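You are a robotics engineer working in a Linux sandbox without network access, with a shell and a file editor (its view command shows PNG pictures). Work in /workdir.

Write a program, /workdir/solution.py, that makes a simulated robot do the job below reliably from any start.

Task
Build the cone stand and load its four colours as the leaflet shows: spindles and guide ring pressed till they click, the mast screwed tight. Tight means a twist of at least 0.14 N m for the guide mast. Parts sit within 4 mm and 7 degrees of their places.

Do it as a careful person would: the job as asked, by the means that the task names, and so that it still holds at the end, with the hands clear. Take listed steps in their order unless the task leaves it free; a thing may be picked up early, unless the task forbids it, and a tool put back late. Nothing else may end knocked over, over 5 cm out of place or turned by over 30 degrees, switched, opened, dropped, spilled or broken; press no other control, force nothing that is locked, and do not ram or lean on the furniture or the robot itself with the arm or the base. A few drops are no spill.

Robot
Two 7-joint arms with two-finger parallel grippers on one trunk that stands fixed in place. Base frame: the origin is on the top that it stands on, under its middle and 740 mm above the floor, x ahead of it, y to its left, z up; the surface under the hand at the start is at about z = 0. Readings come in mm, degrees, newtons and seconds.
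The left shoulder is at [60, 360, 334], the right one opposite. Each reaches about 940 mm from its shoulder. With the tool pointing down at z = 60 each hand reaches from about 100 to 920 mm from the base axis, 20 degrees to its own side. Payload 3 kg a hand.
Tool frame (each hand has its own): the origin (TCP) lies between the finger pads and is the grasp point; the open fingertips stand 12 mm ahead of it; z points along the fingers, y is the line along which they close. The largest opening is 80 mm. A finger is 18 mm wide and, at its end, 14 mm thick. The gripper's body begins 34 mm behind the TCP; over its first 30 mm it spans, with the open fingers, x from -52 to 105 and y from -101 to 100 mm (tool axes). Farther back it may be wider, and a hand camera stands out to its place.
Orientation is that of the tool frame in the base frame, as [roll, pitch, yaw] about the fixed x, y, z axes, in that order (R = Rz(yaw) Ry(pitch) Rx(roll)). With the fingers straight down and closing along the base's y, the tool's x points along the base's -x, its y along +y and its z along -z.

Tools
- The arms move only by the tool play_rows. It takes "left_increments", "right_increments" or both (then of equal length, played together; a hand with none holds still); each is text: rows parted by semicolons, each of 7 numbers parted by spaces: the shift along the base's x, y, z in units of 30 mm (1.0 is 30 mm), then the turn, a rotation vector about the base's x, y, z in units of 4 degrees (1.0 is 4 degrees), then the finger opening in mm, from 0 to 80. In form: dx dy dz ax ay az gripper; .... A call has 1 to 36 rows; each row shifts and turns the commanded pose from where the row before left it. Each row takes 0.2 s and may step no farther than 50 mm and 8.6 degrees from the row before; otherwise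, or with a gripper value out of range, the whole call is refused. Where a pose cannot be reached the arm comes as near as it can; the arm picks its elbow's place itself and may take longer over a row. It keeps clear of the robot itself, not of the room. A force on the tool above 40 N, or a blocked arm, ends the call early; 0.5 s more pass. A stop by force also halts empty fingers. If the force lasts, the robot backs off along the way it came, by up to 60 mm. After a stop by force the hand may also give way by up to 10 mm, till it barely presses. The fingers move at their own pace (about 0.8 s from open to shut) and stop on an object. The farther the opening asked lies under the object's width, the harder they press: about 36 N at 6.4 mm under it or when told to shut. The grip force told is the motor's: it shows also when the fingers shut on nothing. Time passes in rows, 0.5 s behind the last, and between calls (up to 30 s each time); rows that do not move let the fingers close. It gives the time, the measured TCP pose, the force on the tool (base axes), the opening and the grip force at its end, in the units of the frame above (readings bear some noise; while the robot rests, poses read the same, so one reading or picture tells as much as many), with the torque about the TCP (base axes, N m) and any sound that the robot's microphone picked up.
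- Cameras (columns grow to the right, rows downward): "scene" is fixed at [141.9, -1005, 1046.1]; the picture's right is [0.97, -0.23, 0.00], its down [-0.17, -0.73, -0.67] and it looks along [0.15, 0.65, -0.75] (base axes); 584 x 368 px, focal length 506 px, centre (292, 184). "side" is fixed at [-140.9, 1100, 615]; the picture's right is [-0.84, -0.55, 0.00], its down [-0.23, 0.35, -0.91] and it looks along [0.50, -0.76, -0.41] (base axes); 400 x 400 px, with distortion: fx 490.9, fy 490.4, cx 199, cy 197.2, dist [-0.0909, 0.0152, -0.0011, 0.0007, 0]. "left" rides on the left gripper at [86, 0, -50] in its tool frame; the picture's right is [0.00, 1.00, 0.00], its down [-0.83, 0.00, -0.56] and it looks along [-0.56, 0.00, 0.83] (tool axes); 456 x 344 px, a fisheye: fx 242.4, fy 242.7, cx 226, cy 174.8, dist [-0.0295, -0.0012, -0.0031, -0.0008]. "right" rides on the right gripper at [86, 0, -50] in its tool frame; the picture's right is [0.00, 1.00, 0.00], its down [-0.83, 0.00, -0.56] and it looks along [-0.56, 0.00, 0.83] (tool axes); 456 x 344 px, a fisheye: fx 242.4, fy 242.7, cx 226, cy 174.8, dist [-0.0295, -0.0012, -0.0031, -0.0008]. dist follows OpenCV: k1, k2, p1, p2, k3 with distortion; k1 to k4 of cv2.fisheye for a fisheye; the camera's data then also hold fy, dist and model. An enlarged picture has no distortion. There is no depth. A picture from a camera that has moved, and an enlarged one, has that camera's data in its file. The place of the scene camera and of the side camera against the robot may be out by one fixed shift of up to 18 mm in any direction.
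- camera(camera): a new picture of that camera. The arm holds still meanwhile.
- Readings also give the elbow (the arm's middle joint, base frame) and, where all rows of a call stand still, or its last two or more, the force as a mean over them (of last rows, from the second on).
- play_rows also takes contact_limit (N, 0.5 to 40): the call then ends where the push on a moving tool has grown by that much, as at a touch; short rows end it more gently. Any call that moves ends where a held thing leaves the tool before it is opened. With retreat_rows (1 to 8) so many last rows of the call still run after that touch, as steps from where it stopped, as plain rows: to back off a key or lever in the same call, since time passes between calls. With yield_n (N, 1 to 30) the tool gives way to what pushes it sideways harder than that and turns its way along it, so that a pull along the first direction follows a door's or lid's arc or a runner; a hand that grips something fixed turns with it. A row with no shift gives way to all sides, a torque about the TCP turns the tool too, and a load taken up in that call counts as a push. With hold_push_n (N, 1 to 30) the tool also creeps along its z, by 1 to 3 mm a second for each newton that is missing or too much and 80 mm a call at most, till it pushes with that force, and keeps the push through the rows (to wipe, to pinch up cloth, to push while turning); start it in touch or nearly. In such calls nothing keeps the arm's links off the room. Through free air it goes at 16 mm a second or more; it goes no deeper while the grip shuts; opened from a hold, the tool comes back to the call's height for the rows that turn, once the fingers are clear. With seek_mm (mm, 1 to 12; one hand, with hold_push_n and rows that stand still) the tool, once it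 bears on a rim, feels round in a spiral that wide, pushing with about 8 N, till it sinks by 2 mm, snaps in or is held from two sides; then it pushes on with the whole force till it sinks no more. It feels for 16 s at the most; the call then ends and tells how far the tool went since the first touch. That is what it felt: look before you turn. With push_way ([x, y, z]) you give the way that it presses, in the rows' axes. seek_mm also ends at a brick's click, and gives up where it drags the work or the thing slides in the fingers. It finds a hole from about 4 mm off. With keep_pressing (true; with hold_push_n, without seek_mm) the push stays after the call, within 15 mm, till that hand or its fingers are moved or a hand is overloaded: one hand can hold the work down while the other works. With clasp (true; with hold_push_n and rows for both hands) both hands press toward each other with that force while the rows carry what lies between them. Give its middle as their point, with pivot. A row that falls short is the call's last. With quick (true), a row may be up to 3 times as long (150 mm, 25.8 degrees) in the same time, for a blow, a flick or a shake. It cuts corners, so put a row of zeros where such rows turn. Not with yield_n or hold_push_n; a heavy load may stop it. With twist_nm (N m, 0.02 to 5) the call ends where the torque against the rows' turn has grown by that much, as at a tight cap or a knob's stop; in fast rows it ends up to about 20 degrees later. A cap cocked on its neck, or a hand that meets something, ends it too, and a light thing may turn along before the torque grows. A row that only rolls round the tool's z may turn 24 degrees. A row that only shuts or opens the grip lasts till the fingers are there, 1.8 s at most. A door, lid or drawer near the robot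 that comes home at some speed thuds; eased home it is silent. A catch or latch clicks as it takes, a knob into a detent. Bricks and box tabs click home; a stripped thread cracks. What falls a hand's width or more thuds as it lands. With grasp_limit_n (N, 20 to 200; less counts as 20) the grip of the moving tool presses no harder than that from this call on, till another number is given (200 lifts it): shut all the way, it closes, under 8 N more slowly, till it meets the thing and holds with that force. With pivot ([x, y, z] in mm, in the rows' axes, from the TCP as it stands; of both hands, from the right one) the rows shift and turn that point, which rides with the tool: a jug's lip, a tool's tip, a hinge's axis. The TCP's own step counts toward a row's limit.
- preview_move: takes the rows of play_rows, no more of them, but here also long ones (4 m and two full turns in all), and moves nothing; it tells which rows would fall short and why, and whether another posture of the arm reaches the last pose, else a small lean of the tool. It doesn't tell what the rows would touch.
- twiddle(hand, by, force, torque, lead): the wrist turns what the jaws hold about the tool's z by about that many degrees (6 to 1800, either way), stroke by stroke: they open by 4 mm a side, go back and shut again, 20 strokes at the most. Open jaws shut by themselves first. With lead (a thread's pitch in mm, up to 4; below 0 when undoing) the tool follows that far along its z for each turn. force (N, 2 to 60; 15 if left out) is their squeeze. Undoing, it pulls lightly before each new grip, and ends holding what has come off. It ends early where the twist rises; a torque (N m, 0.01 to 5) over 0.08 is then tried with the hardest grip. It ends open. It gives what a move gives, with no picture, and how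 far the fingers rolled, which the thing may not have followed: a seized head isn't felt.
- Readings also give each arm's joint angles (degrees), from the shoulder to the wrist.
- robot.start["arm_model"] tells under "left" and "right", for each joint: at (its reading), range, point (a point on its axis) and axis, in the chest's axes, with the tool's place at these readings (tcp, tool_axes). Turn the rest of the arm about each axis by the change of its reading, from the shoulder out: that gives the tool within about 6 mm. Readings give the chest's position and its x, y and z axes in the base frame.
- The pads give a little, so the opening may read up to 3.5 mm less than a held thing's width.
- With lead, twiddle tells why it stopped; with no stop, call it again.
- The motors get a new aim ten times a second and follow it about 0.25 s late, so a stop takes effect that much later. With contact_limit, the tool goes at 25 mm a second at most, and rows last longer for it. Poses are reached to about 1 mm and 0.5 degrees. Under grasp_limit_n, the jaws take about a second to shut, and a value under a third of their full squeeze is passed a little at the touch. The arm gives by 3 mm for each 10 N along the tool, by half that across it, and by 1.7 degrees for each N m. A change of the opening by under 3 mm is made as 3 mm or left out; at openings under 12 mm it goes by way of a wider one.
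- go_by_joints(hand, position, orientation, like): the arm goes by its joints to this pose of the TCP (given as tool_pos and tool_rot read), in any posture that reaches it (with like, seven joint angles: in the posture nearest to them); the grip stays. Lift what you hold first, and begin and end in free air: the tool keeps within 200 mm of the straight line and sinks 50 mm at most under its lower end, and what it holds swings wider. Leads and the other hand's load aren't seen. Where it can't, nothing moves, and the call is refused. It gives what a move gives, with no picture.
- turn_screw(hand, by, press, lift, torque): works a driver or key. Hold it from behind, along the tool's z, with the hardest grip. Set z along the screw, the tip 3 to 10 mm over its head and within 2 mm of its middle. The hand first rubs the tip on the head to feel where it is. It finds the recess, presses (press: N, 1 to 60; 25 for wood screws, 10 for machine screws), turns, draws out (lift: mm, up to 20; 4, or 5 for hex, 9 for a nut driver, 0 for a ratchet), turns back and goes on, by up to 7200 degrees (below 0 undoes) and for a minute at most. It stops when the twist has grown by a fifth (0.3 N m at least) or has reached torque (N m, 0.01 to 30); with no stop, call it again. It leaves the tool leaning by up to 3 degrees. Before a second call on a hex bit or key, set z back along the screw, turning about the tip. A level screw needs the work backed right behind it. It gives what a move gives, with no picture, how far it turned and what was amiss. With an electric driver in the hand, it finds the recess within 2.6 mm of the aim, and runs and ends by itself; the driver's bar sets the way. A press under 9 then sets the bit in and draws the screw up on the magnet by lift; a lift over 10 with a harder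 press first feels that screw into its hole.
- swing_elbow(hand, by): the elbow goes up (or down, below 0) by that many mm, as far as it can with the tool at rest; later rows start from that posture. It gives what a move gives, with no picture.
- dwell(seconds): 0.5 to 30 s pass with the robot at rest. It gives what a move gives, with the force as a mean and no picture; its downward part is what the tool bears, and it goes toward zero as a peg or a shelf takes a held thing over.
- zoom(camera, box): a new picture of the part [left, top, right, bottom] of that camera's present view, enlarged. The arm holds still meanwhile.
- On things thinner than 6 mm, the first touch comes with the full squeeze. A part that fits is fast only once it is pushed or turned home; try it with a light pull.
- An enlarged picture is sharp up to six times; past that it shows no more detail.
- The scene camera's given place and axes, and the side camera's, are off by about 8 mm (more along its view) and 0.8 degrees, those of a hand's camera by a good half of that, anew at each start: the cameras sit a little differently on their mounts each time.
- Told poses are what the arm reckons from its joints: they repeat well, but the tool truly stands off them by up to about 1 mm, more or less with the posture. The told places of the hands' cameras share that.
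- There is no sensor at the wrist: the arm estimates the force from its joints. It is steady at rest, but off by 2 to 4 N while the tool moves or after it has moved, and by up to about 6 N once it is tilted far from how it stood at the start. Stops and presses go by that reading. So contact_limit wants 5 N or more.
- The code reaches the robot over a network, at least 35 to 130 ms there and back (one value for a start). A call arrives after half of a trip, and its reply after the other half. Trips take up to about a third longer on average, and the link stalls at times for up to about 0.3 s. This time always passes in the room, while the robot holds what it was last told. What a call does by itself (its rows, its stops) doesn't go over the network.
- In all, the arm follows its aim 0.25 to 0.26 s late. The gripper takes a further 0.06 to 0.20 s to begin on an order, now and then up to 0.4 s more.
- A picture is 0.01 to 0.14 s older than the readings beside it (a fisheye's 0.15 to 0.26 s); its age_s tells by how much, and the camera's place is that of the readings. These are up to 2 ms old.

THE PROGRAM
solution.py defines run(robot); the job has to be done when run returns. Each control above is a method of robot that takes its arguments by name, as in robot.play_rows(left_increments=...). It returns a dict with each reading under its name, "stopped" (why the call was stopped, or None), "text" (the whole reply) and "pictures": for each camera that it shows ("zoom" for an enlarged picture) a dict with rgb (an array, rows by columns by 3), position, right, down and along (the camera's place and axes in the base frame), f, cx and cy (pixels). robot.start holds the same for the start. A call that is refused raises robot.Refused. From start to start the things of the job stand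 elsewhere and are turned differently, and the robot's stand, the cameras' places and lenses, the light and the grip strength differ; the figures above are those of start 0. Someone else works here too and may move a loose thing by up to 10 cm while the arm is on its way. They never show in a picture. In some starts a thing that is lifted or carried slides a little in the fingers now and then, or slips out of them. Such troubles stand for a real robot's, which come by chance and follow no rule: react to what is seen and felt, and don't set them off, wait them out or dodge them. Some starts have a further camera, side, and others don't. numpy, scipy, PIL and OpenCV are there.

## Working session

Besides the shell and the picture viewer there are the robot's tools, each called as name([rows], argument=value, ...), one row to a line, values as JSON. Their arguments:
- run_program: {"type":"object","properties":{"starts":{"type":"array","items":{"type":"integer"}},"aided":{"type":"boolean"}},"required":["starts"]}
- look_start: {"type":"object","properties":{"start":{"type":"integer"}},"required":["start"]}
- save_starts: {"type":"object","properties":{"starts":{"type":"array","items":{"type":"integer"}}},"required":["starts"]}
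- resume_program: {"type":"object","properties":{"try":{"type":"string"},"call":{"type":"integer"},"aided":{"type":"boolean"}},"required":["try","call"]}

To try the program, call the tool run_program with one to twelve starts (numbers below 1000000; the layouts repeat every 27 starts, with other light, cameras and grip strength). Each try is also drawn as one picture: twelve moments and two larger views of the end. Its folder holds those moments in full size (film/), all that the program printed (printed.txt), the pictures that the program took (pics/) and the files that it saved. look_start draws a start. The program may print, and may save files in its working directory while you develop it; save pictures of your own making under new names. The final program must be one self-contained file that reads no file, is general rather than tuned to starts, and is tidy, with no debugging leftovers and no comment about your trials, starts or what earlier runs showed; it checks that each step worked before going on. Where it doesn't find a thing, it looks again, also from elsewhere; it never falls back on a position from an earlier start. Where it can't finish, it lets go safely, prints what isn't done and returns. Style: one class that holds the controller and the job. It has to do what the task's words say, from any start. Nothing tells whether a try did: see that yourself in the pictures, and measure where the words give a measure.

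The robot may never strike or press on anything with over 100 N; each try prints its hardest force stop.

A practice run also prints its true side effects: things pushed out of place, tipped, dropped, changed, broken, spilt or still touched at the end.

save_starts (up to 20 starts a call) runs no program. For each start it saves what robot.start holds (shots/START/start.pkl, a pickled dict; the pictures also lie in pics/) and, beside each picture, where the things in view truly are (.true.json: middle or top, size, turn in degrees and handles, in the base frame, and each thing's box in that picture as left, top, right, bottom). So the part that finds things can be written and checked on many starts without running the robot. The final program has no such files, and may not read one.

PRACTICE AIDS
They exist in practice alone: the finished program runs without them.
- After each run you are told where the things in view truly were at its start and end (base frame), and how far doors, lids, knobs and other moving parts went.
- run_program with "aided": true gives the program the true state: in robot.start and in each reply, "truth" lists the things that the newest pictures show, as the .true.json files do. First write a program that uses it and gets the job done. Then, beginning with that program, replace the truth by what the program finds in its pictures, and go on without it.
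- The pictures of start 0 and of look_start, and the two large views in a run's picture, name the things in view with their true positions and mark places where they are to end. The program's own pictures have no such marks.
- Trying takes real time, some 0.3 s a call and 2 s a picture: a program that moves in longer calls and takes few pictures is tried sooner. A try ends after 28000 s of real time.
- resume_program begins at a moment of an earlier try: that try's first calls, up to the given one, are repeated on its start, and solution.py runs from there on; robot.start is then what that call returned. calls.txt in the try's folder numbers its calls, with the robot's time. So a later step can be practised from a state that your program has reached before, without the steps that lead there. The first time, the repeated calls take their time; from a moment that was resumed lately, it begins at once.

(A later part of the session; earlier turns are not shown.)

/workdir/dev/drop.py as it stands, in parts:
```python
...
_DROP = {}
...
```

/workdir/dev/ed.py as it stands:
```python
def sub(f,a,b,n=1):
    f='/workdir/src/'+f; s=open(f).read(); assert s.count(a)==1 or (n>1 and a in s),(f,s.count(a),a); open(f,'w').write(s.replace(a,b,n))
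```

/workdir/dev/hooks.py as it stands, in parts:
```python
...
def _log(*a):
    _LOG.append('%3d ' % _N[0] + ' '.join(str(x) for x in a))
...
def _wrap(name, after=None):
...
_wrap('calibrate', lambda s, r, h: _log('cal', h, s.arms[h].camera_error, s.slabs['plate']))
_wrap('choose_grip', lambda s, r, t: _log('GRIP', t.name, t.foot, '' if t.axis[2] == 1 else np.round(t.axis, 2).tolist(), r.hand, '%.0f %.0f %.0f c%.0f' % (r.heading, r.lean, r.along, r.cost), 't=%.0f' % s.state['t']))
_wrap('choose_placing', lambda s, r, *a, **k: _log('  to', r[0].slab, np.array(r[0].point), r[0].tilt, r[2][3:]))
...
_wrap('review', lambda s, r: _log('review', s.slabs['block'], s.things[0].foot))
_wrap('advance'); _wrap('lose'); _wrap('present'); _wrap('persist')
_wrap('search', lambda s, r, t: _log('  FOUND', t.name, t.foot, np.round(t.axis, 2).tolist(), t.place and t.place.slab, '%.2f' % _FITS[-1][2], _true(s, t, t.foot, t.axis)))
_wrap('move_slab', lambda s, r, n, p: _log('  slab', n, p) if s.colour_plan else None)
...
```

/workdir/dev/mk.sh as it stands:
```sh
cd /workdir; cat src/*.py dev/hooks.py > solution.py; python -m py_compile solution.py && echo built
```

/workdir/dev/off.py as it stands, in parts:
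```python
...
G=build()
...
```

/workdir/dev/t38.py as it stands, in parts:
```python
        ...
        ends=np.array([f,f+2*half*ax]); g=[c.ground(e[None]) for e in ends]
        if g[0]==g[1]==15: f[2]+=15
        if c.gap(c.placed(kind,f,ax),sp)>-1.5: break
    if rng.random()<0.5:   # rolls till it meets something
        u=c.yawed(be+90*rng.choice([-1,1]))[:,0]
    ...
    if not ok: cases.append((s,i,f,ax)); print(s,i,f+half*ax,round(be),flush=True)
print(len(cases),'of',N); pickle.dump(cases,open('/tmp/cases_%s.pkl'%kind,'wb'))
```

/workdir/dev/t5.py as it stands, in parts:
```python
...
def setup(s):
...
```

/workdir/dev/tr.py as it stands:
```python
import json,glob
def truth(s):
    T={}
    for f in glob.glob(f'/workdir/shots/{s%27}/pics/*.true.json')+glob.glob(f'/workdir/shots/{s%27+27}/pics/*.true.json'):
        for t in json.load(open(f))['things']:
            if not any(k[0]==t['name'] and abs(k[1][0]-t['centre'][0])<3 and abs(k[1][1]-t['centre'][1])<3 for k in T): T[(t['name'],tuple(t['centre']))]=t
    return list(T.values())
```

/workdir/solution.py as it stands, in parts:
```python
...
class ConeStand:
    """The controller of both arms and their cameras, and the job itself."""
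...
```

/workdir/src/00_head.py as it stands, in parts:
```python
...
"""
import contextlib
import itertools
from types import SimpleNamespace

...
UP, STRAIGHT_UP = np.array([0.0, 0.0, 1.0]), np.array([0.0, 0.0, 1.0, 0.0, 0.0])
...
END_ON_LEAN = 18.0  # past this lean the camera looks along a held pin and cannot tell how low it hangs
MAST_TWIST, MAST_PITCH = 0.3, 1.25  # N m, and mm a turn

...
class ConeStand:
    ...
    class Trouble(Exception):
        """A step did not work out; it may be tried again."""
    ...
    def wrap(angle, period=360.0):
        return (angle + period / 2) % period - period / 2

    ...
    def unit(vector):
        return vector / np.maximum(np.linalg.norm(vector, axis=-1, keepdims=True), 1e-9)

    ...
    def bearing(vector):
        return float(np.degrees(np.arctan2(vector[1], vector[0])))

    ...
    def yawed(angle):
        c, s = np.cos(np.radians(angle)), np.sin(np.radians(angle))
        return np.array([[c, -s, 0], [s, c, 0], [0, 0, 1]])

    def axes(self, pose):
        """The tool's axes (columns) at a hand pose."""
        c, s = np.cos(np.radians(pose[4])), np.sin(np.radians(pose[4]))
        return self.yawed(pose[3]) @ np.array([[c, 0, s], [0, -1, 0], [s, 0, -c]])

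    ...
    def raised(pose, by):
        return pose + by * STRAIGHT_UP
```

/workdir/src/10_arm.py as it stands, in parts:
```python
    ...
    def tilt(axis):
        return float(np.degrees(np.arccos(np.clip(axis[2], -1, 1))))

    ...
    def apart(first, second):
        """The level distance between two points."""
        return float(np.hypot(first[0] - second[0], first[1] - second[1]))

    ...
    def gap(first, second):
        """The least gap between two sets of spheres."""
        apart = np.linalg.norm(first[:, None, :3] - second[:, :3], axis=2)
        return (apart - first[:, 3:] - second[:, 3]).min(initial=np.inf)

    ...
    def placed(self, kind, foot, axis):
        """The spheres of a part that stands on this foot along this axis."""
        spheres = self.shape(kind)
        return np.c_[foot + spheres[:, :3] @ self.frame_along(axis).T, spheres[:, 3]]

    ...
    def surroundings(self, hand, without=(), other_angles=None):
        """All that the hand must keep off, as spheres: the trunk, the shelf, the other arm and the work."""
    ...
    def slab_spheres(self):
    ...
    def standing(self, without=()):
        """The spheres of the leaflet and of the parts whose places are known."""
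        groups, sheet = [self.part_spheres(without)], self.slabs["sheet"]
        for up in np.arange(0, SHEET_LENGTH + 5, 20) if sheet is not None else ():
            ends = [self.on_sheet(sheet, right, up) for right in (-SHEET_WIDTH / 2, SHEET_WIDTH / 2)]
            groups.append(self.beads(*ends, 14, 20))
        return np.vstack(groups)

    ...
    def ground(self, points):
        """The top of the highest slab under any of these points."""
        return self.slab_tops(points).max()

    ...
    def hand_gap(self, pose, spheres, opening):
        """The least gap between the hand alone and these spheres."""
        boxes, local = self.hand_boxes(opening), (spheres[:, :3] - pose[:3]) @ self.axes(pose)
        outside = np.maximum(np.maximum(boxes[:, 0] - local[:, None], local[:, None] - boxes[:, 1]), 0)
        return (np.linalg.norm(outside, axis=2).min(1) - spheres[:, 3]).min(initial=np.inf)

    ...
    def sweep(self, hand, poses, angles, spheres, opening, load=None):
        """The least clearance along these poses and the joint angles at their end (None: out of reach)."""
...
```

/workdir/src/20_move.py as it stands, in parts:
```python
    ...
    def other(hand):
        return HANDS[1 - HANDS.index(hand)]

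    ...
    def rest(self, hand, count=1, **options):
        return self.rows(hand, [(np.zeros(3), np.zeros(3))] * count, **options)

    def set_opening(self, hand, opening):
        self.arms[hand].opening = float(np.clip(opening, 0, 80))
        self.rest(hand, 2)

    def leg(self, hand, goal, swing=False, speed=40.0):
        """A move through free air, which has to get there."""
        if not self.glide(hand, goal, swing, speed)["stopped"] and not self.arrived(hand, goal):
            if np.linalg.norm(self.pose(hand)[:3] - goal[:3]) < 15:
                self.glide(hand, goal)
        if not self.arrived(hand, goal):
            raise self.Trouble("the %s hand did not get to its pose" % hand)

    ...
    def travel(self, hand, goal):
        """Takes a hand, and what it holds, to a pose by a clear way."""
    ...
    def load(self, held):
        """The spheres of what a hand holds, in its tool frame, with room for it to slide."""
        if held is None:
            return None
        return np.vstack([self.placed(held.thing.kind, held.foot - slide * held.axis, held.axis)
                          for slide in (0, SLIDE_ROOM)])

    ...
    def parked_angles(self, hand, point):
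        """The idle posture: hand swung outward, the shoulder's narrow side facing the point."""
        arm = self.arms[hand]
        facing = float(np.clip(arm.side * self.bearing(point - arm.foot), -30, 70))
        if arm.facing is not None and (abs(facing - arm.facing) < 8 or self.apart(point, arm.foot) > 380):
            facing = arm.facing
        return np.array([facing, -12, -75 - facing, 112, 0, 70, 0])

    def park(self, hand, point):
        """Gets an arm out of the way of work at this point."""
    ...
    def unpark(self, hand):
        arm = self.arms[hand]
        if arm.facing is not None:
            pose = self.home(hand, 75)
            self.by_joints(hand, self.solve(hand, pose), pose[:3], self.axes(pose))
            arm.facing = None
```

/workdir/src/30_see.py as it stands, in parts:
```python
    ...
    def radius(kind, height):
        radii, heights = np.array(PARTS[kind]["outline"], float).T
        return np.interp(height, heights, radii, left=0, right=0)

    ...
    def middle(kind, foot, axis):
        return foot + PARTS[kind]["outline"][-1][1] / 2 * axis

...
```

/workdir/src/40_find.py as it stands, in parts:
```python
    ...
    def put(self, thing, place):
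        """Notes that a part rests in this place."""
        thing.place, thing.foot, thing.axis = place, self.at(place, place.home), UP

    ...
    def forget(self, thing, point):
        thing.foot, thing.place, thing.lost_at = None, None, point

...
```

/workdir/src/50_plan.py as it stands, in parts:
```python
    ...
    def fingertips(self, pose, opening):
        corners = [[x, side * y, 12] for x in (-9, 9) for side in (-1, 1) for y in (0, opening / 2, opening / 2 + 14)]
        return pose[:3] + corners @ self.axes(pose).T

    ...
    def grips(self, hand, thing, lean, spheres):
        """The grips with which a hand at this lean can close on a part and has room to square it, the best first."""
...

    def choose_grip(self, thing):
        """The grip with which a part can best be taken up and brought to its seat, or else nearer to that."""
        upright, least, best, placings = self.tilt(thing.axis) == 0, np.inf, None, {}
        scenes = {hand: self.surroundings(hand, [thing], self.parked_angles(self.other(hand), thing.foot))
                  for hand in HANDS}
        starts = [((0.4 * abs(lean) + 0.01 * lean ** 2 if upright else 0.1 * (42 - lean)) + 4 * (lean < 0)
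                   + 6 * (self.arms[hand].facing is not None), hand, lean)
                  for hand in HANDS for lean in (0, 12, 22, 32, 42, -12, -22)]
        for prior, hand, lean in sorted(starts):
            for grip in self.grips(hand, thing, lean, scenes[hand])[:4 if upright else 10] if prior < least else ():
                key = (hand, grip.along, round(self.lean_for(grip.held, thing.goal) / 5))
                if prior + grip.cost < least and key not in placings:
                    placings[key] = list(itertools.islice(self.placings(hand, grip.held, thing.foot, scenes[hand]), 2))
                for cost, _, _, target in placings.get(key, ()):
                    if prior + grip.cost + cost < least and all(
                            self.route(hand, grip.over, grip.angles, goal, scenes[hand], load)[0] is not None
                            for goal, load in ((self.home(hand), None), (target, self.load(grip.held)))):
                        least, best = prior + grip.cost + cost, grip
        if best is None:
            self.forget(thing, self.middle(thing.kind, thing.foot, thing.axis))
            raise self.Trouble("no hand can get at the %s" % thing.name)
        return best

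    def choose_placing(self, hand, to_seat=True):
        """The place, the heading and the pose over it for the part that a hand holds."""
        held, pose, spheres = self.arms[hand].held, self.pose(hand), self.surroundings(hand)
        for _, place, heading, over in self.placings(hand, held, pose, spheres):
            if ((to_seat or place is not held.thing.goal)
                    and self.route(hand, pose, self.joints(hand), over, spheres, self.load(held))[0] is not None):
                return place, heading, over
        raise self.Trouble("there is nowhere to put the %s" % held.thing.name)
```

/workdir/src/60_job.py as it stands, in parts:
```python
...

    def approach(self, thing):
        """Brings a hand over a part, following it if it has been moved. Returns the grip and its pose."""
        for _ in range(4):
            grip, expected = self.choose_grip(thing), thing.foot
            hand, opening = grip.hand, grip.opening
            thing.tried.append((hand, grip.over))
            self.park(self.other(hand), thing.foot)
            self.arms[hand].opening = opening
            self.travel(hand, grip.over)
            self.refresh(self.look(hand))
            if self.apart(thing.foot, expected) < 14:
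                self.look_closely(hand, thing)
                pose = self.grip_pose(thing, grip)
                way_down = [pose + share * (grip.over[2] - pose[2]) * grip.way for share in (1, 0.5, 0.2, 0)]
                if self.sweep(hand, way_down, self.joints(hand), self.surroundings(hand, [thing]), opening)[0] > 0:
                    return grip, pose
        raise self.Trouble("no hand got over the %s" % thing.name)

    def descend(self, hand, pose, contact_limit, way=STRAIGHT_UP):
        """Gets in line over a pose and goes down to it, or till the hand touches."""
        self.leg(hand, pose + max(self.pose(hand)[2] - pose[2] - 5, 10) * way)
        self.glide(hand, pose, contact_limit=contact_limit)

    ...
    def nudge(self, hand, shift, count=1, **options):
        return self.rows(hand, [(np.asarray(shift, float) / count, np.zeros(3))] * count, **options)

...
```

```bash
cd /workdir/dev; cat > t39.py <<'E'
from t5 import *
import copy,itertools
PARTS,HANDS=G['PARTS'],G['HANDS']
def freeing_shifts(self,thing,scenes):
    own, others = self.placed(thing.kind, thing.foot, thing.axis), np.vstack([self.slab_spheres(), self.standing([thing])])
    least = min(0, self.gap(own, others)) - 2
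    out=[]
    for turn in TURNS:
        way=self.yawed(self.bearing(thing.axis)+turn)[:,0]
        found=0
        for distance in range(15,240,15):
            moved=SimpleNamespace(**vars(thing)); moved.foot=thing.foot+distance*way
            if self.gap(own+[*(distance*way),0],others)<least: break
            if any(self.grips(hand, moved, lean, scenes[hand]) for lean in (42,22,0) for hand in HANDS):
                out.append(distance*way); break
    return sorted(out,key=np.linalg.norm)
def choose_drag(self,thing):
    scenes={h:self.surroundings(h,[thing],self.parked_angles(self.other(h),thing.foot)) for h in HANDS}
    shifts=freeing_shifts(self,thing,scenes)
    if not shifts: return 'noshift'
    best=None
    length=PARTS[thing.kind]['outline'][-1][1]
    for shift in shifts:
      for lean in (0,12,-12,24,-24,36,-36):
        for hand,along,turn,aside in itertools.product(HANDS,ALONG[thing.kind],range(0,360,15),(0,5,-5)):
            top=thing.foot+along*thing.axis+self.radius(thing.kind,along)*UP+self.yawed(self.bearing(thing.axis))@[0,aside,0]
            pose=np.array([0,0,0,self.bearing(thing.axis)+turn,lean],float)
            pose[:3]=top-self.axes(pose)@[-9*np.sign(lean),0,12]
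            path=[pose+np.r_[s*shift,0,0] for s in np.linspace(0,1,int(np.linalg.norm(shift)/20)+2)]
            near=scenes[hand][np.linalg.norm(scenes[hand][:,:3]-top,axis=1)<400]
            if any(self.ground(self.fingertips(p,0))>top[2]-3 for p in path) or any(self.hand_gap(p,near,0)<1 for p in path): continue
            cost,ang=self.cost(hand,thing,self.raised(pose,110),pose,scenes[hand],0)
            if cost<np.inf and self.sweep(hand,path,None,scenes[hand],0)[0]>1:
                return '%s ln%d al%d turn%d aside%d shift %s'%(hand,lean,along,turn,aside,shift)
    return 'nopose %s'%shifts
ALONG={'spindle':(42,24,62,70,16),'mast':(149,85,118,50,25),'cone':(50,30,75)}
TURNS=eval(sys.argv[2])
kind=sys.argv[1]; n=0; ok=0
for s,i,f,ax in pickle.load(open('/tmp/cases_%s.pkl'%kind,'rb'))[:int(sys.argv[3])]:
    c=setup(s); th=c.things[i]
    for t in c.things[:i]: c.put(t,t.goal)
    th.place=None; th.foot,th.axis=f,ax; c.arms['left'].facing=0.
    t0=time.time(); r=choose_drag(c,th); n+=1; ok+=not r.startswith('no')
    print(s,i,c.middle(kind,f,ax),round(c.bearing(ax)),r,'%.0fs'%(time.time()-t0),flush=True)
print(ok,'of',n)
E
(timeout 550 python3 t39.py spindle "(0,180)" 58 > /tmp/s3.txt & (timeout 270 python3 t39.py mast "(0,180)" 20 > /tmp/m3.txt; timeout 270 python3 t39.py cone "(0,180)" 13 > /tmp/c3.txt) & wait); cat /tmp/s3.txt /tmp/m3.txt /tmp/c3.txt
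```

```text
25 2 [359.  80.  23.] -126 left ln12 al16 turn90 aside-5 shift [ -9. -12.   0.] 1s
5 1 [371. 163.   8.] 8 nopose [array([-149.,  -20.,    0.])] 4s
15 3 [263. 234.   8.] 17 right ln0 al24 turn165 aside0 shift [-14.  -4.   0.] 0s
2 2 [407. 161.   8.] -172 nopose [array([-178.,  -25.,    0.])] 3s
17 4 [312. -29.  23.] 154 nopose [array([-40.,  20.,   0.])] 5s
8 3 [252. 177.   8.] -91 right ln0 al62 turn90 aside-5 shift [ -0. -15.   0.] 0s
17 1 [360. 168.   8.] -167 right ln-12 al70 turn60 aside5 shift [-44. -10.   0.] 1s
16 3 [353. 102.  23.] -3 left ln0 al24 turn300 aside5 shift [15. -1.  0.] 1s
9 4 [300.  10.  23.] 108 right ln12 al16 turn285 aside5 shift [-5. 14.  0.] 1s
23 1 [425.  76.   8.] -101 right ln0 al42 turn270 aside5 shift [ 8. 44.  0.] 0s
9 3 [384.  93.   8.] 156 right ln0 al42 turn0 aside-5 shift [-14.   6.   0.] 0s
4 1 [461. 192.   8.] -58 right ln0 al42 turn210 aside0 shift [ 16. -25.   0.] 1s
3 1 [325. 144.   8.] 4 right ln0 al42 turn315 aside-5 shift [75.  5.  0.] 1s
23 4 [344. -40.  23.] -41 nopose [array([-90.,  79.,   0.])] 9s
22 4 [279.  10.  23.] 91 nopose [array([-1., 45.,  0.]), array([  1., -60.,   0.])] 10s
9 3 [341. -12.  23.] -66 left ln24 al16 turn60 aside5 shift [-12.  27.   0.] 5s
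15 1 [410. 135.   8.] -164 noshift 1s
3 4 [297.  26.  23.] -62 right ln24 al70 turn105 aside-5 shift [-7. 13.  0.] 4s
7 2 [348. 150.   8.] 175 right ln0 al42 turn15 aside5 shift [30. -3.  0.] 0s
7 4 [262. 123.   8.] -173 right ln0 al24 turn240 aside-5 shift [-30.  -3.   0.] 0s
17 4 [319.  36.  23.] -149 right ln-24 al24 turn240 aside-5 shift [26. 15.  0.] 3s
24 1 [407. 258.   8.] -160 right ln0 al42 turn0 aside0 shift [14.  5.  0.] 0s
17 1 [333. -10.  23.] -14 right ln36 al70 turn120 aside-5 shift [15. -4.  0.] 3s
5 3 [345. 153.   8.] 156 noshift 0s
7 3 [255. 127.   8.] -7 right ln0 al42 turn90 aside0 shift [45. -6.  0.] 0s
11 1 [452.  38.   8.] -81 right ln0 al42 turn0 aside5 shift [  2. -15.   0.] 0s
14 1 [328.   2.  23.] 149 right ln-36 al16 turn150 aside5 shift [ 26. -15.   0.] 10s
10 3 [325.  43.  23.] 64 left ln0 al70 turn240 aside5 shift [ 7. 13.  0.] 2s
19 2 [304.  33.  23.] 50 left ln24 al70 turn255 aside0 shift [19. 23.  0.] 4s
21 2 [390.  45.  23.] 163 right ln24 al62 turn120 aside-5 shift [14. -4.  0.] 2s
7 1 [316. 128.   8.] -143 noshift 0s
24 3 [311.  42.  23.] -14 nopose [array([-29.,   7.,   0.]), array([ 44., -11.,   0.])] 10s
13 2 [377.  70.  23.] 43 left ln0 al62 turn255 aside5 shift [11. 10.  0.] 1s
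23 1 [327. 137.   8.] 26 right ln0 al42 turn30 aside-5 shift [13.  7.  0.] 0s
23 3 [280.  29.  23.] -65 right ln12 al16 turn0 aside-5 shift [-6. 14.  0.] 3s
7 1 [369. 152.   8.] 30 noshift 0s
25 3 [268. 105.   8.] -108 right ln0 al62 turn105 aside-5 shift [ 9. 28.  0.] 0s
5 3 [292. 178.   8.] 180 right ln0 al70 turn90 aside5 shift [-15.   0.   0.] 1s
0 1 [378.   2.  23.] -76 right ln24 al70 turn240 aside-5 shift [  4. -15.   0.] 3s
5 4 [297.  37.  23.] -63 nopose [array([ 34., -67.,   0.])] 7s
22 1 [410.  64.   8.] -59 left ln-12 al42 turn270 aside5 shift [-23.  39.   0.] 1s
25 4 [260. 102.   8.] -69 right ln0 al42 turn0 aside0 shift [-5. 14.  0.] 0s
3 1 [337. 100.   8.] -9 right ln0 al42 turn255 aside5 shift [-74.  11.   0.] 0s
12 1 [351. 115.   8.] 169 right ln0 al42 turn105 aside-5 shift [ 59. -11.   0.] 1s
12 2 [337.  26.  23.] 89 right ln36 al70 turn210 aside5 shift [ 0. 15.  0.] 3s
23 3 [375.  25.  23.] 117 nopose [array([-21.,  40.,   0.])] 10s
18 1 [354.  68.  23.] -64 right ln36 al16 turn30 aside5 shift [-7. 13.  0.] 3s
7 1 [403. 161.   8.] -169 right ln0 al42 turn0 aside5 shift [59. 11.  0.] 1s
12 1 [414.  25.   8.] 89 right ln12 al42 turn240 aside0 shift [  -2. -120.    0.] 1s
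22 2 [320. 143.   8.] -10 right ln0 al42 turn135 aside-5 shift [ 59. -10.   0.] 0s
12 2 [285. 153.   8.] -8 left ln0 al42 turn90 aside-5 shift [134. -19.   0.] 1s
3 4 [249. -11.   8.] -70 right ln0 al42 turn45 aside-5 shift [-10.  28.   0.] 0s
26 2 [356. 251.   8.] -177 left ln36 al42 turn90 aside-5 shift [-90.  -5.   0.] 3s
20 4 [274.  14.  23.] 29 right ln24 al16 turn15 aside-5 shift [-13.  -7.   0.] 4s
26 4 [389. 239.   8.] -7 right ln0 al42 turn90 aside5 shift [-134.   16.    0.] 1s
5 4 [305.  27.  23.] 140 nopose [array([-46.,  39.,   0.])] 6s
19 4 [221. 106.   8.] -114 right ln0 al42 turn75 aside0 shift [-30. -69.   0.] 1s
8 3 [373.  53.  23.] -141 right ln36 al62 turn120 aside-5 shift [23. 19.  0.] 9s
45 of 58
4 0 [333. 128.  11.] 177 right ln0 al149 turn60 aside0 shift [-60.   3.   0.] 1s
20 0 [407.  79.  11.] -84 noshift 0s
22 0 [300. 108.  11.] 167 right ln0 al149 turn270 aside0 shift [-88.  21.   0.] 0s
7 0 [339. 111.  11.] 170 right ln0 al149 turn90 aside0 shift [44. -8.  0.] 0s
5 0 [380. 171.  11.] -178 right ln0 al149 turn255 aside0 shift [-105.   -4.    0.] 1s
3 0 [445. 162.  11.] 57 noshift 0s
19 0 [366. 144.  11.] -2 right ln0 al149 turn120 aside5 shift [60. -2.  0.] 1s
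3 0 [445. 162.  11.] -162 right ln0 al149 turn75 aside5 shift [29.  9.  0.] 1s
10 0 [511. 254.  11.] 172 right ln0 al149 turn30 aside0 shift [15. -2.  0.] 0s
13 0 [433. 149.  11.] -164 noshift 1s
22 0 [381. 143.  11.] -159 noshift 1s
2 0 [414. 150.  11.] -158 right ln0 al149 turn45 aside0 shift [-139.  -57.    0.] 2s
17 0 [429. 167.  11.] -176 right ln0 al149 turn255 aside-5 shift [-105.   -8.    0.] 1s
5 0 [426. 100.  11.] 85 noshift 1s
26 0 [518. 157.  11.] -172 right ln0 al149 turn150 aside5 shift [15.  2.  0.] 1s
11 0 [459. 149.  11.] -151 right ln0 al149 turn60 aside0 shift [66. 36.  0.] 1s
0 0 [504. 143.  11.] -101 right ln0 al149 turn45 aside-5 shift [ 6. 29.  0.] 1s
8 0 [399. 114.  11.] -175 right ln0 al149 turn45 aside0 shift [-105.   -9.    0.] 0s
22 0 [228. 110.  11.] -4 noshift 0s
2 0 [501. 158.  11.] -91 noshift 2s
13 of 20
0 9 [481. -69.  23.] -106 noshift 1s
12 9 [484. -26.  23.] -120 right ln0 al50 turn270 aside0 shift [ -8. -13.   0.] 0s
9 10 [ 132. -268.   23.] -89 left ln-24 al30 turn135 aside5 shift [-1. 30.  0.] 4s
1 9 [ 441. -108.   23.] -76 noshift 0s
18 10 [ 262. -180.   23.] -13 left ln0 al50 turn105 aside5 shift [-29.   7.   0.] 1s
25 10 [ 300. -234.   23.] 21 left ln0 al50 turn75 aside5 shift [14.  5.  0.] 1s
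19 10 [ 125. -269.   23.] -43 nopose [array([ 66., -61.,   0.]), array([-66.,  61.,   0.])] 11s
12 9 [ 481. -214.   23.] -137 noshift 0s
15 10 [ 288. -110.   23.] 165 right ln0 al50 turn240 aside5 shift [ 72. -20.   0.] 1s
20 10 [ 254. -275.   23.] 110 left ln0 al50 turn270 aside0 shift [-5. 14.  0.] 0s
3 9 [ 467. -189.   23.] -98 right ln0 al50 turn135 aside0 shift [ -8. -59.   0.] 2s
21 10 [ 282. -238.   23.] 50 left ln0 al50 turn30 aside0 shift [-10. -11.   0.] 0s
25 9 [499. -86.  23.] -69 noshift 1s
8 of 13
```

```bash
cd /workdir; cp -r src dev/src_033; python3 - <<'E'
import sys; sys.path.insert(0,'dev')
from ed import sub
sub('50_plan.py','''        """The grip with which a part can best be taken up and brought to its seat, or else nearer to that."""
        upright, least, best, placings = self.tilt(thing.axis) == 0, np.inf, None, {}
        scenes = {hand: self.surroundings(hand, [thing], self.parked_angles(self.other(hand), thing.foot))
                  for hand in HANDS}
''','''        """The grip with which a part can best be taken up and brought to its seat or nearer to that; else None."""
        upright, least, best, placings = self.tilt(thing.axis) == 0, np.inf, None, {}
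        scenes = {hand: self.scene_for(hand, thing) for hand in HANDS}
''')
sub('50_plan.py','''        if best is None:
            self.forget(thing, self.middle(thing.kind, thing.foot, thing.axis))
            raise self.Trouble("no hand can get at the %s" % thing.name)
        return best
''','''        return best

    def freeing_shifts(self, thing):
        """The shifts that are open to a fallen part and end where it can be gripped, the shortest first.

        A part that would roll is only drawn more or less along its length.
        """
        foot, own = thing.foot, self.placed(thing.kind, thing.foot, thing.axis)
        others = np.vstack([self.slab_spheres(), self.standing([thing])])
        turns = (0, 180, 20, -20, 160, -160) if PARTS[thing.kind]["lying"] else range(0, 360, 30)
        ways = [self.yawed(self.bearing(thing.axis) + turn)[:, 0] for turn in turns]
        for distance in range(20, 240, 20):
            ways = [way for way in ways if all(self.gap(own + [*(part * way), 0], others) > min(
                0, self.gap(own, others)) - 2 for part in (distance - 10, distance))]
            for way in ways:
                yield distance * way

    def drag_poses(self, thing, shift):
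        """The hands and poses in which shut fingertips can bear on top of a part all through a shift."""
        own, steps = self.placed(thing.kind, thing.foot, thing.axis), np.linspace(0, np.r_[shift, 0, 0], 9)
        tops = sorted(own[::2, :3] + own[::2, 3:] * UP, key=lambda top: self.apart(top, own.mean(0)))
        aside = np.cross(self.unit(shift), UP)
        for lean, hand in itertools.product((0, 12, -12, 24, -24, 36, -36, 50), HANDS):
            spheres = self.scene_for(hand, thing)
            near = spheres[np.linalg.norm(spheres[:, :3] - thing.foot, axis=1) < 330 + np.linalg.norm(shift)]
            for offset, top, turn in itertools.product((0, 5, -5), tops, range(0, 360, 15)):
                pose = np.array([0, 0, 0, self.bearing(shift) + turn, lean], float)
                pose[:3] = top + offset * aside - self.axes(pose) @ [-9 * np.sign(lean), 0, 12]
                if (all(self.hand_gap(one, near, 0) > 1 and self.ground(self.fingertips(one, 0)) < top[2] - 3
                        for one in pose + steps)
                        and self.cost(hand, thing, self.raised(pose, 110), pose, spheres, 0)[0] < np.inf
                        and self.sweep(hand, pose + steps, None, spheres, 0)[0] > 1):
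                    yield hand, pose
''')
sub('50_plan.py','''    def choose_grip(self, thing):
''','''    def scene_for(self, hand, thing):
        """What a hand that goes for a part must keep off, once the other arm is parked."""
        return self.surroundings(hand, [thing], self.parked_angles(self.other(hand), thing.foot))

    def choose_grip(self, thing):
''')
E
cd dev; sed -i 's/^    P=G\[.PARTS.\]\[kind\]; hgt,tl=P\[.lying.\]; half=.*/    P=G["PARTS"][kind]; hgt,tl=P["lying"] or (0.,0.); half=P["outline"][-1][1]\/2/; s/if rng.random()<0.5:   #/if tl and rng.random()<0.5:   #/; s/^    th.foot,th.axis=f,ax; c.arms/    ax=ax if tl else UP\n    th.foot,th.axis=f,ax; c.arms/; s/if g\[0\]==g\[1\]==15: f\[2\]+=15/if g[0]==g[1]>=15: f[2]+=g[0]/' t38.py; (python3 t38.py pad 4 160 > /tmp/p2.txt & python3 t38.py ring 5 100 > /tmp/r2.txt & wait); cat /tmp/p2.txt /tmp/r2.txt
```

```text
4 8 [347. -25.  20.] 282
7 7 [296.  64.  20.] 101
26 5 [175. 303.   4.] 267
20 6 [283.  43.  20.] 323
12 6 [311.  76.  20.] 77
24 5 [306.  95.  20.] 59
13 6 [375.  15.  20.] 334
16 6 [185. 384.   4.] 350
17 8 [327. -18.  20.] 163
0 5 [135. 327.   4.] 176
20 8 [307. -81.  20.] 272
20 8 [270. -26.  20.] 155
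17 5 [335.  42.  20.] 300
13 of 160
10 13 [ 184. -351.   13.] 221
7 13 [ 107. -442.   13.] 358
2 of 100
```

```bash
cd /workdir; python3 - <<'E'
import sys; sys.path.insert(0,'dev')
from ed import sub
s=open('src/50_plan.py').read()
a=s.index('    def freeing_shifts'); b=s.index('    def drag_poses')
s=s[:a]+'''    def freeing_shifts(self, thing):
        """The shifts that are open to a fallen part and end where it can be gripped; along its length if it rolls."""
        own, others = self.placed(thing.kind, thing.foot, thing.axis), np.vstack([self.slab_spheres(),
                                                                                  self.standing([thing])])
        scenes, moved = {hand: self.scene_for(hand, thing) for hand in HANDS}, copy.copy(thing)
        for turn in (0, 180, 20, -20, 160, -160) if PARTS[thing.kind]["lying"] else range(0, 360, 30):
            way, reachable = self.yawed(self.bearing(thing.axis) + turn)[:, 0], 0
            for shift in np.outer(range(10, 240, 10), way):
                if self.gap(own + [*shift, 0], others) < min(0, self.gap(own, others)) - 2:
                    break
                moved.foot = thing.foot + shift
                reachable += any(self.grips(hand, moved, lean, scenes[hand]) for lean in (42, 22, 0) for hand in HANDS)
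                if reachable == 2:
                    yield shift
                    break

'''+s[b:]
open('src/50_plan.py','w').write(s)
sub('00_head.py','import contextlib\n','import contextlib\nimport copy\n')
sub('60_job.py','''            grip, expected = self.choose_grip(thing), thing.foot
            hand, opening''','''            grip, expected = self.choose_grip(thing), thing.foot
            if grip is None:
                self.drag_free(thing)
                raise self.Trouble("no hand could get at the %s" % thing.name)
            hand, opening''')
sub('60_job.py','''    def approach(self, thing):
''','''    def drag_free(self, thing):
        """Draws a fallen part out of a tight spot under the shut fingertips, if it can. It is then looked for anew."""
        flat = thing.place is None and (self.tilt(thing.axis) > 60 or not PARTS[thing.kind]["lying"])
        shifts = sorted(self.freeing_shifts(thing), key=np.linalg.norm) if flat else []
        drag = next(((shift, *hold) for shift in shifts for hold in self.drag_poses(thing, shift)), None)
        middle = self.middle(thing.kind, thing.foot, thing.axis)
        try:
            if drag is not None:
                shift, hand, pose = drag
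                self.park(self.other(hand), middle)
                self.unpark(hand)
                self.set_opening(hand, 0)
                self.travel(hand, self.raised(pose, 110))
                self.descend(hand, self.raised(pose, -6), 6)
                if abs(self.pose(hand)[2] - pose[2]) < 8:
                    self.rest(hand, 4, hold_push_n=DRAG_PUSH, push_way=[0, 0, -1])
                    self.nudge(hand, shift, int(np.linalg.norm(shift) / 7) + 4, hold_push_n=DRAG_PUSH,
                               push_way=[0, 0, -1])
                    middle += shift
                self.leg(hand, self.raised(self.pose(hand), 110), speed=15.0)
        finally:
            self.forget(thing, middle)

    def approach(self, thing):
''')
sub('00_head.py','MAST_TWIST, MAST_PITCH','DRAG_PUSH = 7.0  # N, on a part that is drawn along under the fingertips\nMAST_TWIST, MAST_PITCH')
E
grep -n "def middle" -A4 src/*.py; cat > dev/t40.py <<'E'
from t5 import *
kind=sys.argv[1]; n=0; ok=0
for s,i,f,ax in pickle.load(open('/tmp/cases_%s.pkl'%kind,'rb'))[:int(sys.argv[2])]:
    c=setup(s); th=c.things[i]
    for t in c.things[:i]: c.put(t,t.goal)
    th.place=None; th.foot,th.axis=f,ax; c.arms['left'].facing=0.
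    t0=time.time(); sh=sorted(c.freeing_shifts(th),key=np.linalg.norm)
    r=next(((x,*h) for x in sh for h in c.drag_poses(th,x)),None); n+=1; ok+=r is not None
    print(s,i,c.middle(kind,f,ax),round(c.bearing(ax)),len(sh),r and '%s %s %.0f %.0f'%(r[0][:2],r[1],c.wrap(r[2][3]-c.bearing(r[0])),r[2][4]),'%.0fs'%(time.time()-t0),flush=True)
print(ok,'of',n)
E
cd dev; (timeout 570 python3 t40.py spindle 58 > /tmp/s3.txt & (timeout 200 python3 t40.py mast 20 > /tmp/m3.txt; timeout 200 python3 t40.py pad 13 > /tmp/p3.txt; timeout 170 python3 t40.py cone 13 > /tmp/c3.txt) & wait); grep -h "None\| of " /tmp/s3.txt /tmp/m3.txt  /tmp/c3.txt; cat /tmp/p3.txt; wc -l /tmp/?3.txt
```

```text
src/30_see.py:258:    def middle(kind, foot, axis):
src/30_see.py-259-        return foot + PARTS[kind]["outline"][-1][1] / 2 * axis
src/30_see.py-260-
src/30_see.py-261-    def part_edges(self, kind, foot, axis, eye):
src/30_see.py-262-        """The rims and flanks of a round part that show from the eye."""
23 4 [344. -40.  23.] -41 4 None 26s
22 4 [279.  10.  23.] 91 3 None 16s
24 1 [407. 258.   8.] -160 0 None 1s
24 3 [311.  42.  23.] -14 4 None 13s
5 4 [297.  37.  23.] -63 2 None 9s
23 3 [375.  25.  23.] 117 4 None 21s
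5 4 [305.  27.  23.] 140 3 None 14s
51 of 58
20 0 [407.  79.  11.] -84 0 None 1s
3 0 [445. 162.  11.] 57 0 None 0s
13 0 [433. 149.  11.] -164 0 None 1s
5 0 [426. 100.  11.] 85 0 None 2s
2 0 [501. 158.  11.] -91 0 None 7s
15 of 20
0 9 [481. -69.  23.] -106 0 None 3s
1 9 [ 441. -108.   23.] -76 0 None 1s
12 9 [ 481. -214.   23.] -137 0 None 0s
10 of 13
4 8 [347. -25.  20.] 0 1 None 11s
7 7 [296.  64.  20.] 0 4 [ 0. 20.] left -15 0 3s
26 5 [175. 303.   4.] 0 10 [20.  0.] right -30 -12 49s
20 6 [283.  43.  20.] 0 2 [-15.  26.] right -15 -24 4s
12 6 [311.  76.  20.] 0 3 [-15.  26.] left -30 0 2s
24 5 [306.  95.  20.] 0 5 [17. 10.] left 60 0 4s
13 6 [375.  15.  20.] 0 0 None 2s
16 6 [185. 384.   4.] 0 10 [20.  0.] right 150 36 62s
17 8 [327. -18.  20.] 0 0 None 1s
  14 /tmp/c3.txt
  21 /tmp/m3.txt
   9 /tmp/p3.txt
  59 /tmp/s3.txt
 103 total
```

```bash
cd /workdir; cat dev/pins_only.py dev/mk.sh; python3 - <<'E'
s=open('dev/hooks.py').read()
s=s.replace("_wrap('choose_grip', lambda s, r, t: _log('GRIP'","_wrap('choose_grip', lambda s, r, t: _log('NO GRIP', t.name, t.foot) if r is None else _log('GRIP'")
s=s.replace("_wrap('advance');","""_dp = ConeStand.drag_poses
def _dp2(self, thing, shift):
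    for h, p in _dp(self, thing, shift):
        _log('  DRAG', thing.name, self.middle(thing.kind, thing.foot, thing.axis), 'by', shift, h, p); yield h, p
ConeStand.drag_poses = _dp2
_wrap('drag_free')
_wrap('advance');""")
s=s.replace("_log('  FOUND', t.name, t.foot,","_log('  FOUND', t.name, 'mid', s.middle(t.kind, t.foot, t.axis),")
open('dev/hooks.py','w').write(s)
open('dev/force_drag.py','w').write('''

# ---- dev only: pretends once after each drop that there is no grip
_cg = ConeStand.choose_grip; _DRAGGED = {}
def _cg2(self, thing):
    if thing.place is None and _DROP.get(id(thing), 0) > _DRAGGED.get(id(thing), 0) and (self.tilt(thing.axis) > 60 or thing.kind in ('pad', 'ring')):
        _DRAGGED[id(thing)] = _DROP[id(thing)]; return None
    return _cg(self, thing)
ConeStand.choose_grip = _cg2
_fs = ConeStand.freeing_shifts
def _fs2(self, thing):
    own, others = self.placed(thing.kind, thing.foot, thing.axis), np.vstack([self.slab_spheres(), self.standing([thing])])
    for shift in _fs(self, thing):
        yield 2.5 * shift if np.linalg.norm(shift) < 25 and all(self.gap(own + [*(k * shift), 0], others) > -2 for k in (1.5, 2, 2.5)) else shift
ConeStand.freeing_shifts = _fs2
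_CHANCE.update(mast=0.8, spindle=0.5, pad=0.3, cone=0.3, ring=0.8)
''')
E
cat src/*.py dev/hooks.py dev/drop.py dev/force_drag.py > solution.py; python3 -c "import solution"
```

```text
# ---- dev only: stop after the pins
_PLAN = dict(mast=1, spindle=1); _CHANCE = dict(mast=1.0, spindle=0.6)
_adv = ConeStand.advance
def _adv2(self, thing):
    if thing.kind == 'pad': raise ConeStand.Stuck('pins done')
    return _adv(self, thing)
ConeStand.advance = _adv2
cd /workdir; cat src/*.py dev/hooks.py > solution.py; python -m py_compile solution.py && echo built
```

run_program(starts=[5,6,3])

```text
start 5: the program ran to its end; ended at 2880 s after 1759 calls; force stops 1, the hardest at 40 N; side effects: none; picture: runs/034_start5/film.png
truly, at the start (base frame, mm): cone stand base middle [310.0, 38.0, 8.0], turned -93.0 degrees; felt pad middle [230.0, 306.0, 5.0], turned -83.0 degrees; red embroidery cone middle [399.0, -155.0, 50.0], turned -66.0 degrees; felt pad middle [283.0, 408.0, 5.0], turned -78.0 degrees; yellow embroidery cone middle [201.0, -241.0, 50.0], turned -101.0 degrees; felt pad middle [498.0, 301.0, 5.0], turned -66.0 degrees; green embroidery cone middle [356.0, -250.0, 50.0], turned -117.0 degrees; felt pad middle [500.0, 398.0, 5.0], turned -81.0 degrees; blue embroidery cone middle [215.0, -112.0, 50.0], turned -76.0 degrees; cone spindle middle [293.0, 215.0, 52.0], turned -91.0 degrees; cone spindle middle [343.0, 214.0, 52.0], turned -91.0 degrees; cone spindle middle [393.0, 213.0, 52.0], turned -91.0 degrees; cone spindle middle [443.0, 212.0, 52.0], turned -91.0 degrees; guide mast middle [493.0, 211.0, 95.0], turned -91.0 degrees; guide ring middle [328.0, -436.0, 13.0], turned -56.0 degrees; cone stand leaflet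 middle [574.0, -56.0, 133.0], turned -94.0 degrees
truly, at the end (base frame, mm): cone stand base middle [310.0, 38.0, 8.0], turned -93.0 degrees; felt pad middle [363.0, 85.0, 20.0], turned -85.0 degrees; red embroidery cone middle [363.0, 84.0, 74.0], turned -9.0 degrees; felt pad middle [357.0, -15.0, 20.0], turned -155.0 degrees; yellow embroidery cone middle [358.0, -14.0, 74.0], turned -88.0 degrees; felt pad middle [258.0, -10.0, 20.0], turned 157.0 degrees; green embroidery cone middle [262.0, 90.0, 74.0], turned 46.0 degrees; felt pad middle [263.0, 91.0, 20.0], turned 67.0 degrees; blue embroidery cone middle [256.0, -10.0, 74.0], turned -94.0 degrees; cone spindle middle [258.0, -10.0, 47.0], turned 129.0 degrees; cone spindle middle [263.0, 90.0, 47.0], turned -82.0 degrees; cone spindle middle [358.0, -14.0, 47.0], turned -141.0 degrees; cone spindle middle [362.0, 85.0, 47.0], turned -174.0 degrees; guide mast middle [310.0, 38.0, 90.0], turned 45.0 degrees; guide ring middle [310.0, 38.0, 178.0], turned -48.0 degrees; yarn cake middle [740.0, -370.0, 550.0], turned -95.0 degrees
Trying again: the guide mast slipped out of the right hand
Trying again: no hand could get at the guide mast
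Trying again: the guide mast slipped out of the left hand
Trying again: the guide mast is not where it was
Trying again: the spindle slipped out of the left hand
Trying again: the spindle slipped out of the right hand
Trying again: the spindle slipped out of the right hand
Trying again: no hand could get at the spindle
Trying again: the spindle did not find its hole
Trying again: the spindle did not find its hole
Trying again: the spindle did not go onto its seat
Trying again: the spindle did not find its hole
Trying again: the spindle did not find its hole
Trying again: the spindle slipped out of the right hand
Trying again: no hand could get at the spindle
Trying again: the felt pad slipped out of the left hand
Trying again: the guide ring slipped out of the left hand
Trying again: no hand could get at the guide ring
The cone stand is built and loaded.

start 6: the program ran to its end; ended at 1554 s after 850 calls; force stops 0; side effects: none; picture: runs/034_start6/film.png
truly, at the start (base frame, mm): cone stand base middle [362.0, 31.0, 8.0], turned -96.0 degrees; felt pad middle [254.0, 301.0, 5.0], turned -102.0 degrees; red embroidery cone middle [435.0, -173.0, 50.0], turned -64.0 degrees; felt pad middle [290.0, 399.0, 5.0], turned -108.0 degrees; yellow embroidery cone middle [176.0, -244.0, 50.0], turned -106.0 degrees; felt pad middle [453.0, 305.0, 5.0], turned -122.0 degrees; green embroidery cone middle [291.0, -245.0, 50.0], turned -79.0 degrees; felt pad middle [489.0, 397.0, 5.0], turned -73.0 degrees; blue embroidery cone middle [156.0, -61.0, 50.0], turned -93.0 degrees; cone spindle middle [221.0, 203.0, 52.0], turned -94.0 degrees; cone spindle middle [271.0, 200.0, 52.0], turned -94.0 degrees; cone spindle middle [321.0, 197.0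, 52.0], turned -94.0 degrees; cone spindle middle [371.0, 194.0, 52.0], turned -94.0 degrees; guide mast middle [421.0, 191.0, 95.0], turned -94.0 degrees; guide ring middle [228.0, -408.0, 13.0], turned -88.0 degrees; cone stand leaflet middle [590.0, -50.0, 133.0], turned -90.0 degrees
truly, at the end (base frame, mm): cone stand base middle [362.0, 31.0, 8.0], turned -96.0 degrees; felt pad middle [254.0, 301.0, 5.0], turned -102.0 degrees; red embroidery cone middle [435.0, -173.0, 50.0], turned -64.0 degrees; felt pad middle [290.0, 399.0, 5.0], turned -108.0 degrees; yellow embroidery cone middle [176.0, -244.0, 50.0], turned -106.0 degrees; felt pad middle [453.0, 305.0, 5.0], turned -122.0 degrees; green embroidery cone middle [291.0, -245.0, 50.0], turned -79.0 degrees; felt pad middle [489.0, 397.0, 5.0], turned -73.0 degrees; blue embroidery cone middle [156.0, -61.0, 50.0], turned -93.0 degrees; cone spindle middle [221.0, 205.0, 52.0], turned -91.0 degrees; cone spindle middle [278.0, 196.0, 53.0], turned -106.0 degrees; cone spindle middle [338.0, 142.0, 8.0], turned -74.0 degrees; cone spindle middle [417.0, 75.0, 47.0], turned -81.0 degrees; guide mast middle [362.0, 31.0, 90.0], turned 14.0 degrees; guide ring middle [228.0, -408.0, 13.0], turned -88.0 degrees; yarn cake middle [740.0, 379.0, 550.0], turned -93.0 degrees
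Trying again: the guide mast slipped out of the right hand
Trying again: no hand could get at the guide mast
Trying again: no hand could get at the guide mast
Trying again: no hand could get at the guide mast
Trying again: the spindle slipped out of the left hand
Trying again: no hand could get at the spindle
Trying again: the right hand met something on its way down to the spindle
Trying again: the spindle slipped out of the left hand
Trying again: no hand could get at the spindle
Trying again: no hand could get at the spindle
Trying again: no hand could get at the spindle
Trying again: no hand could get at the spindle
Trying again: no hand could get at the spindle
Trying again: no hand could get at the spindle
Trying again: no hand could get at the spindle
Trying again: no hand could get at the spindle
Trying again: no hand could get at the spindle
Trying again: no hand could get at the spindle
Stopping: too many attempts at one step
Not done: spindle, spindle, spindle, felt pad, felt pad, felt pad, felt pad, red cone, yellow cone, green cone, blue cone, guide ring

start 3: the program ran to its end; ended at 3031 s after 1552 calls; force stops 2, the hardest at 40 N; side effects: cones blue was dropped, not set down; cones yellow was dropped, not set down; cones red was dropped, not set down; cones green was dropped, not set down; picture: runs/034_start3/film.png
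truly, at the start (base frame, mm): cone stand base middle [359.0, -6.0, 8.0], turned -86.0 degrees; felt pad middle [248.0, 296.0, 5.0], turned -82.0 degrees; red embroidery cone middle [405.0, -171.0, 50.0], turned -69.0 degrees; felt pad middle [319.0, 415.0, 5.0], turned -93.0 degrees; yellow embroidery cone middle [205.0, -291.0, 50.0], turned -57.0 degrees; felt pad middle [515.0, 256.0, 5.0], turned -54.0 degrees; green embroidery cone middle [396.0, -278.0, 50.0], turned -98.0 degrees; felt pad middle [423.0, 424.0, 5.0], turned -71.0 degrees; blue embroidery cone middle [279.0, -185.0, 50.0], turned -52.0 degrees; cone spindle middle [229.0, 183.0, 52.0], turned -82.0 degrees; cone spindle middle [279.0, 190.0, 52.0], turned -82.0 degrees; cone spindle middle [328.0, 197.0, 52.0], turned -82.0 degrees; cone spindle middle [378.0, 204.0, 52.0], turned -82.0 degrees; guide mast middle [427.0, 211.0, 95.0], turned -82.0 degrees; guide ring middle [369.0, -410.0, 13.0], turned -91.0 degrees; cone stand leaflet middle [638.0, -43.0, 133.0], turned -98.0 degrees
truly, at the end (base frame, mm): cone stand base middle [359.0, -6.0, 8.0], turned -86.0 degrees; felt pad middle [406.0, 47.0, 20.0], turned -79.0 degrees; red embroidery cone middle [406.0, 47.0, 74.0], turned -26.0 degrees; felt pad middle [306.0, 41.0, 20.0], turned 78.0 degrees; yellow embroidery cone middle [413.0, -52.0, 74.0], turned -149.0 degrees; felt pad middle [412.0, -52.0, 20.0], turned 49.0 degrees; green embroidery cone middle [305.0, 41.0, 74.0], turned 108.0 degrees; felt pad middle [312.0, -58.0, 20.0], turned -172.0 degrees; blue embroidery cone middle [313.0, -59.0, 74.0], turned 48.0 degrees; cone spindle middle [312.0, -59.0, 47.0], turned -116.0 degrees; cone spindle middle [306.0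, 41.0, 47.0], turned -26.0 degrees; cone spindle middle [412.0, -52.0, 47.0], turned -88.0 degrees; cone spindle middle [406.0, 48.0, 47.0], turned -16.0 degrees; guide mast middle [359.0, -6.0, 90.0], turned 165.0 degrees; guide ring middle [359.0, -6.0, 178.0], turned -40.0 degrees; hooped cloth middle [685.0, -492.0, 5.0], turned -89.0 degrees
Trying again: the guide mast slipped out of the right hand
Trying again: there is no clear way for the right hand
Trying again: the spindle slipped out of the left hand
Trying again: the spindle slipped out of the right hand
Trying again: the spindle slipped out of the right hand
Trying again: no hand could get at the spindle
Trying again: the felt pad slipped out of the left hand
Trying again: no hand could get at the felt pad
Trying again: no hand could get at the felt pad
Trying again: the felt pad is not where it was
Trying again: the felt pad is not where it was
Trying again: the felt pad is not where it was
Trying again: the felt pad is not where it was
Trying again: the felt pad is not where it was
Trying again: the felt pad is not where it was
Trying again: the felt pad is not where it was
Trying again: the felt pad slipped out of the left hand
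Trying again: no hand could get at the felt pad
Trying again: the red cone slipped out of the left hand
Trying again: go_by_joints was refused: it found no way there; nothing moved
Trying again: the yellow cone slipped out of the right hand
Trying again: the green cone slipped out of the left hand
Trying again: no hand could get at the green cone
Trying again: the blue cone slipped out of the left hand
The cone stand is built and loaded.
```

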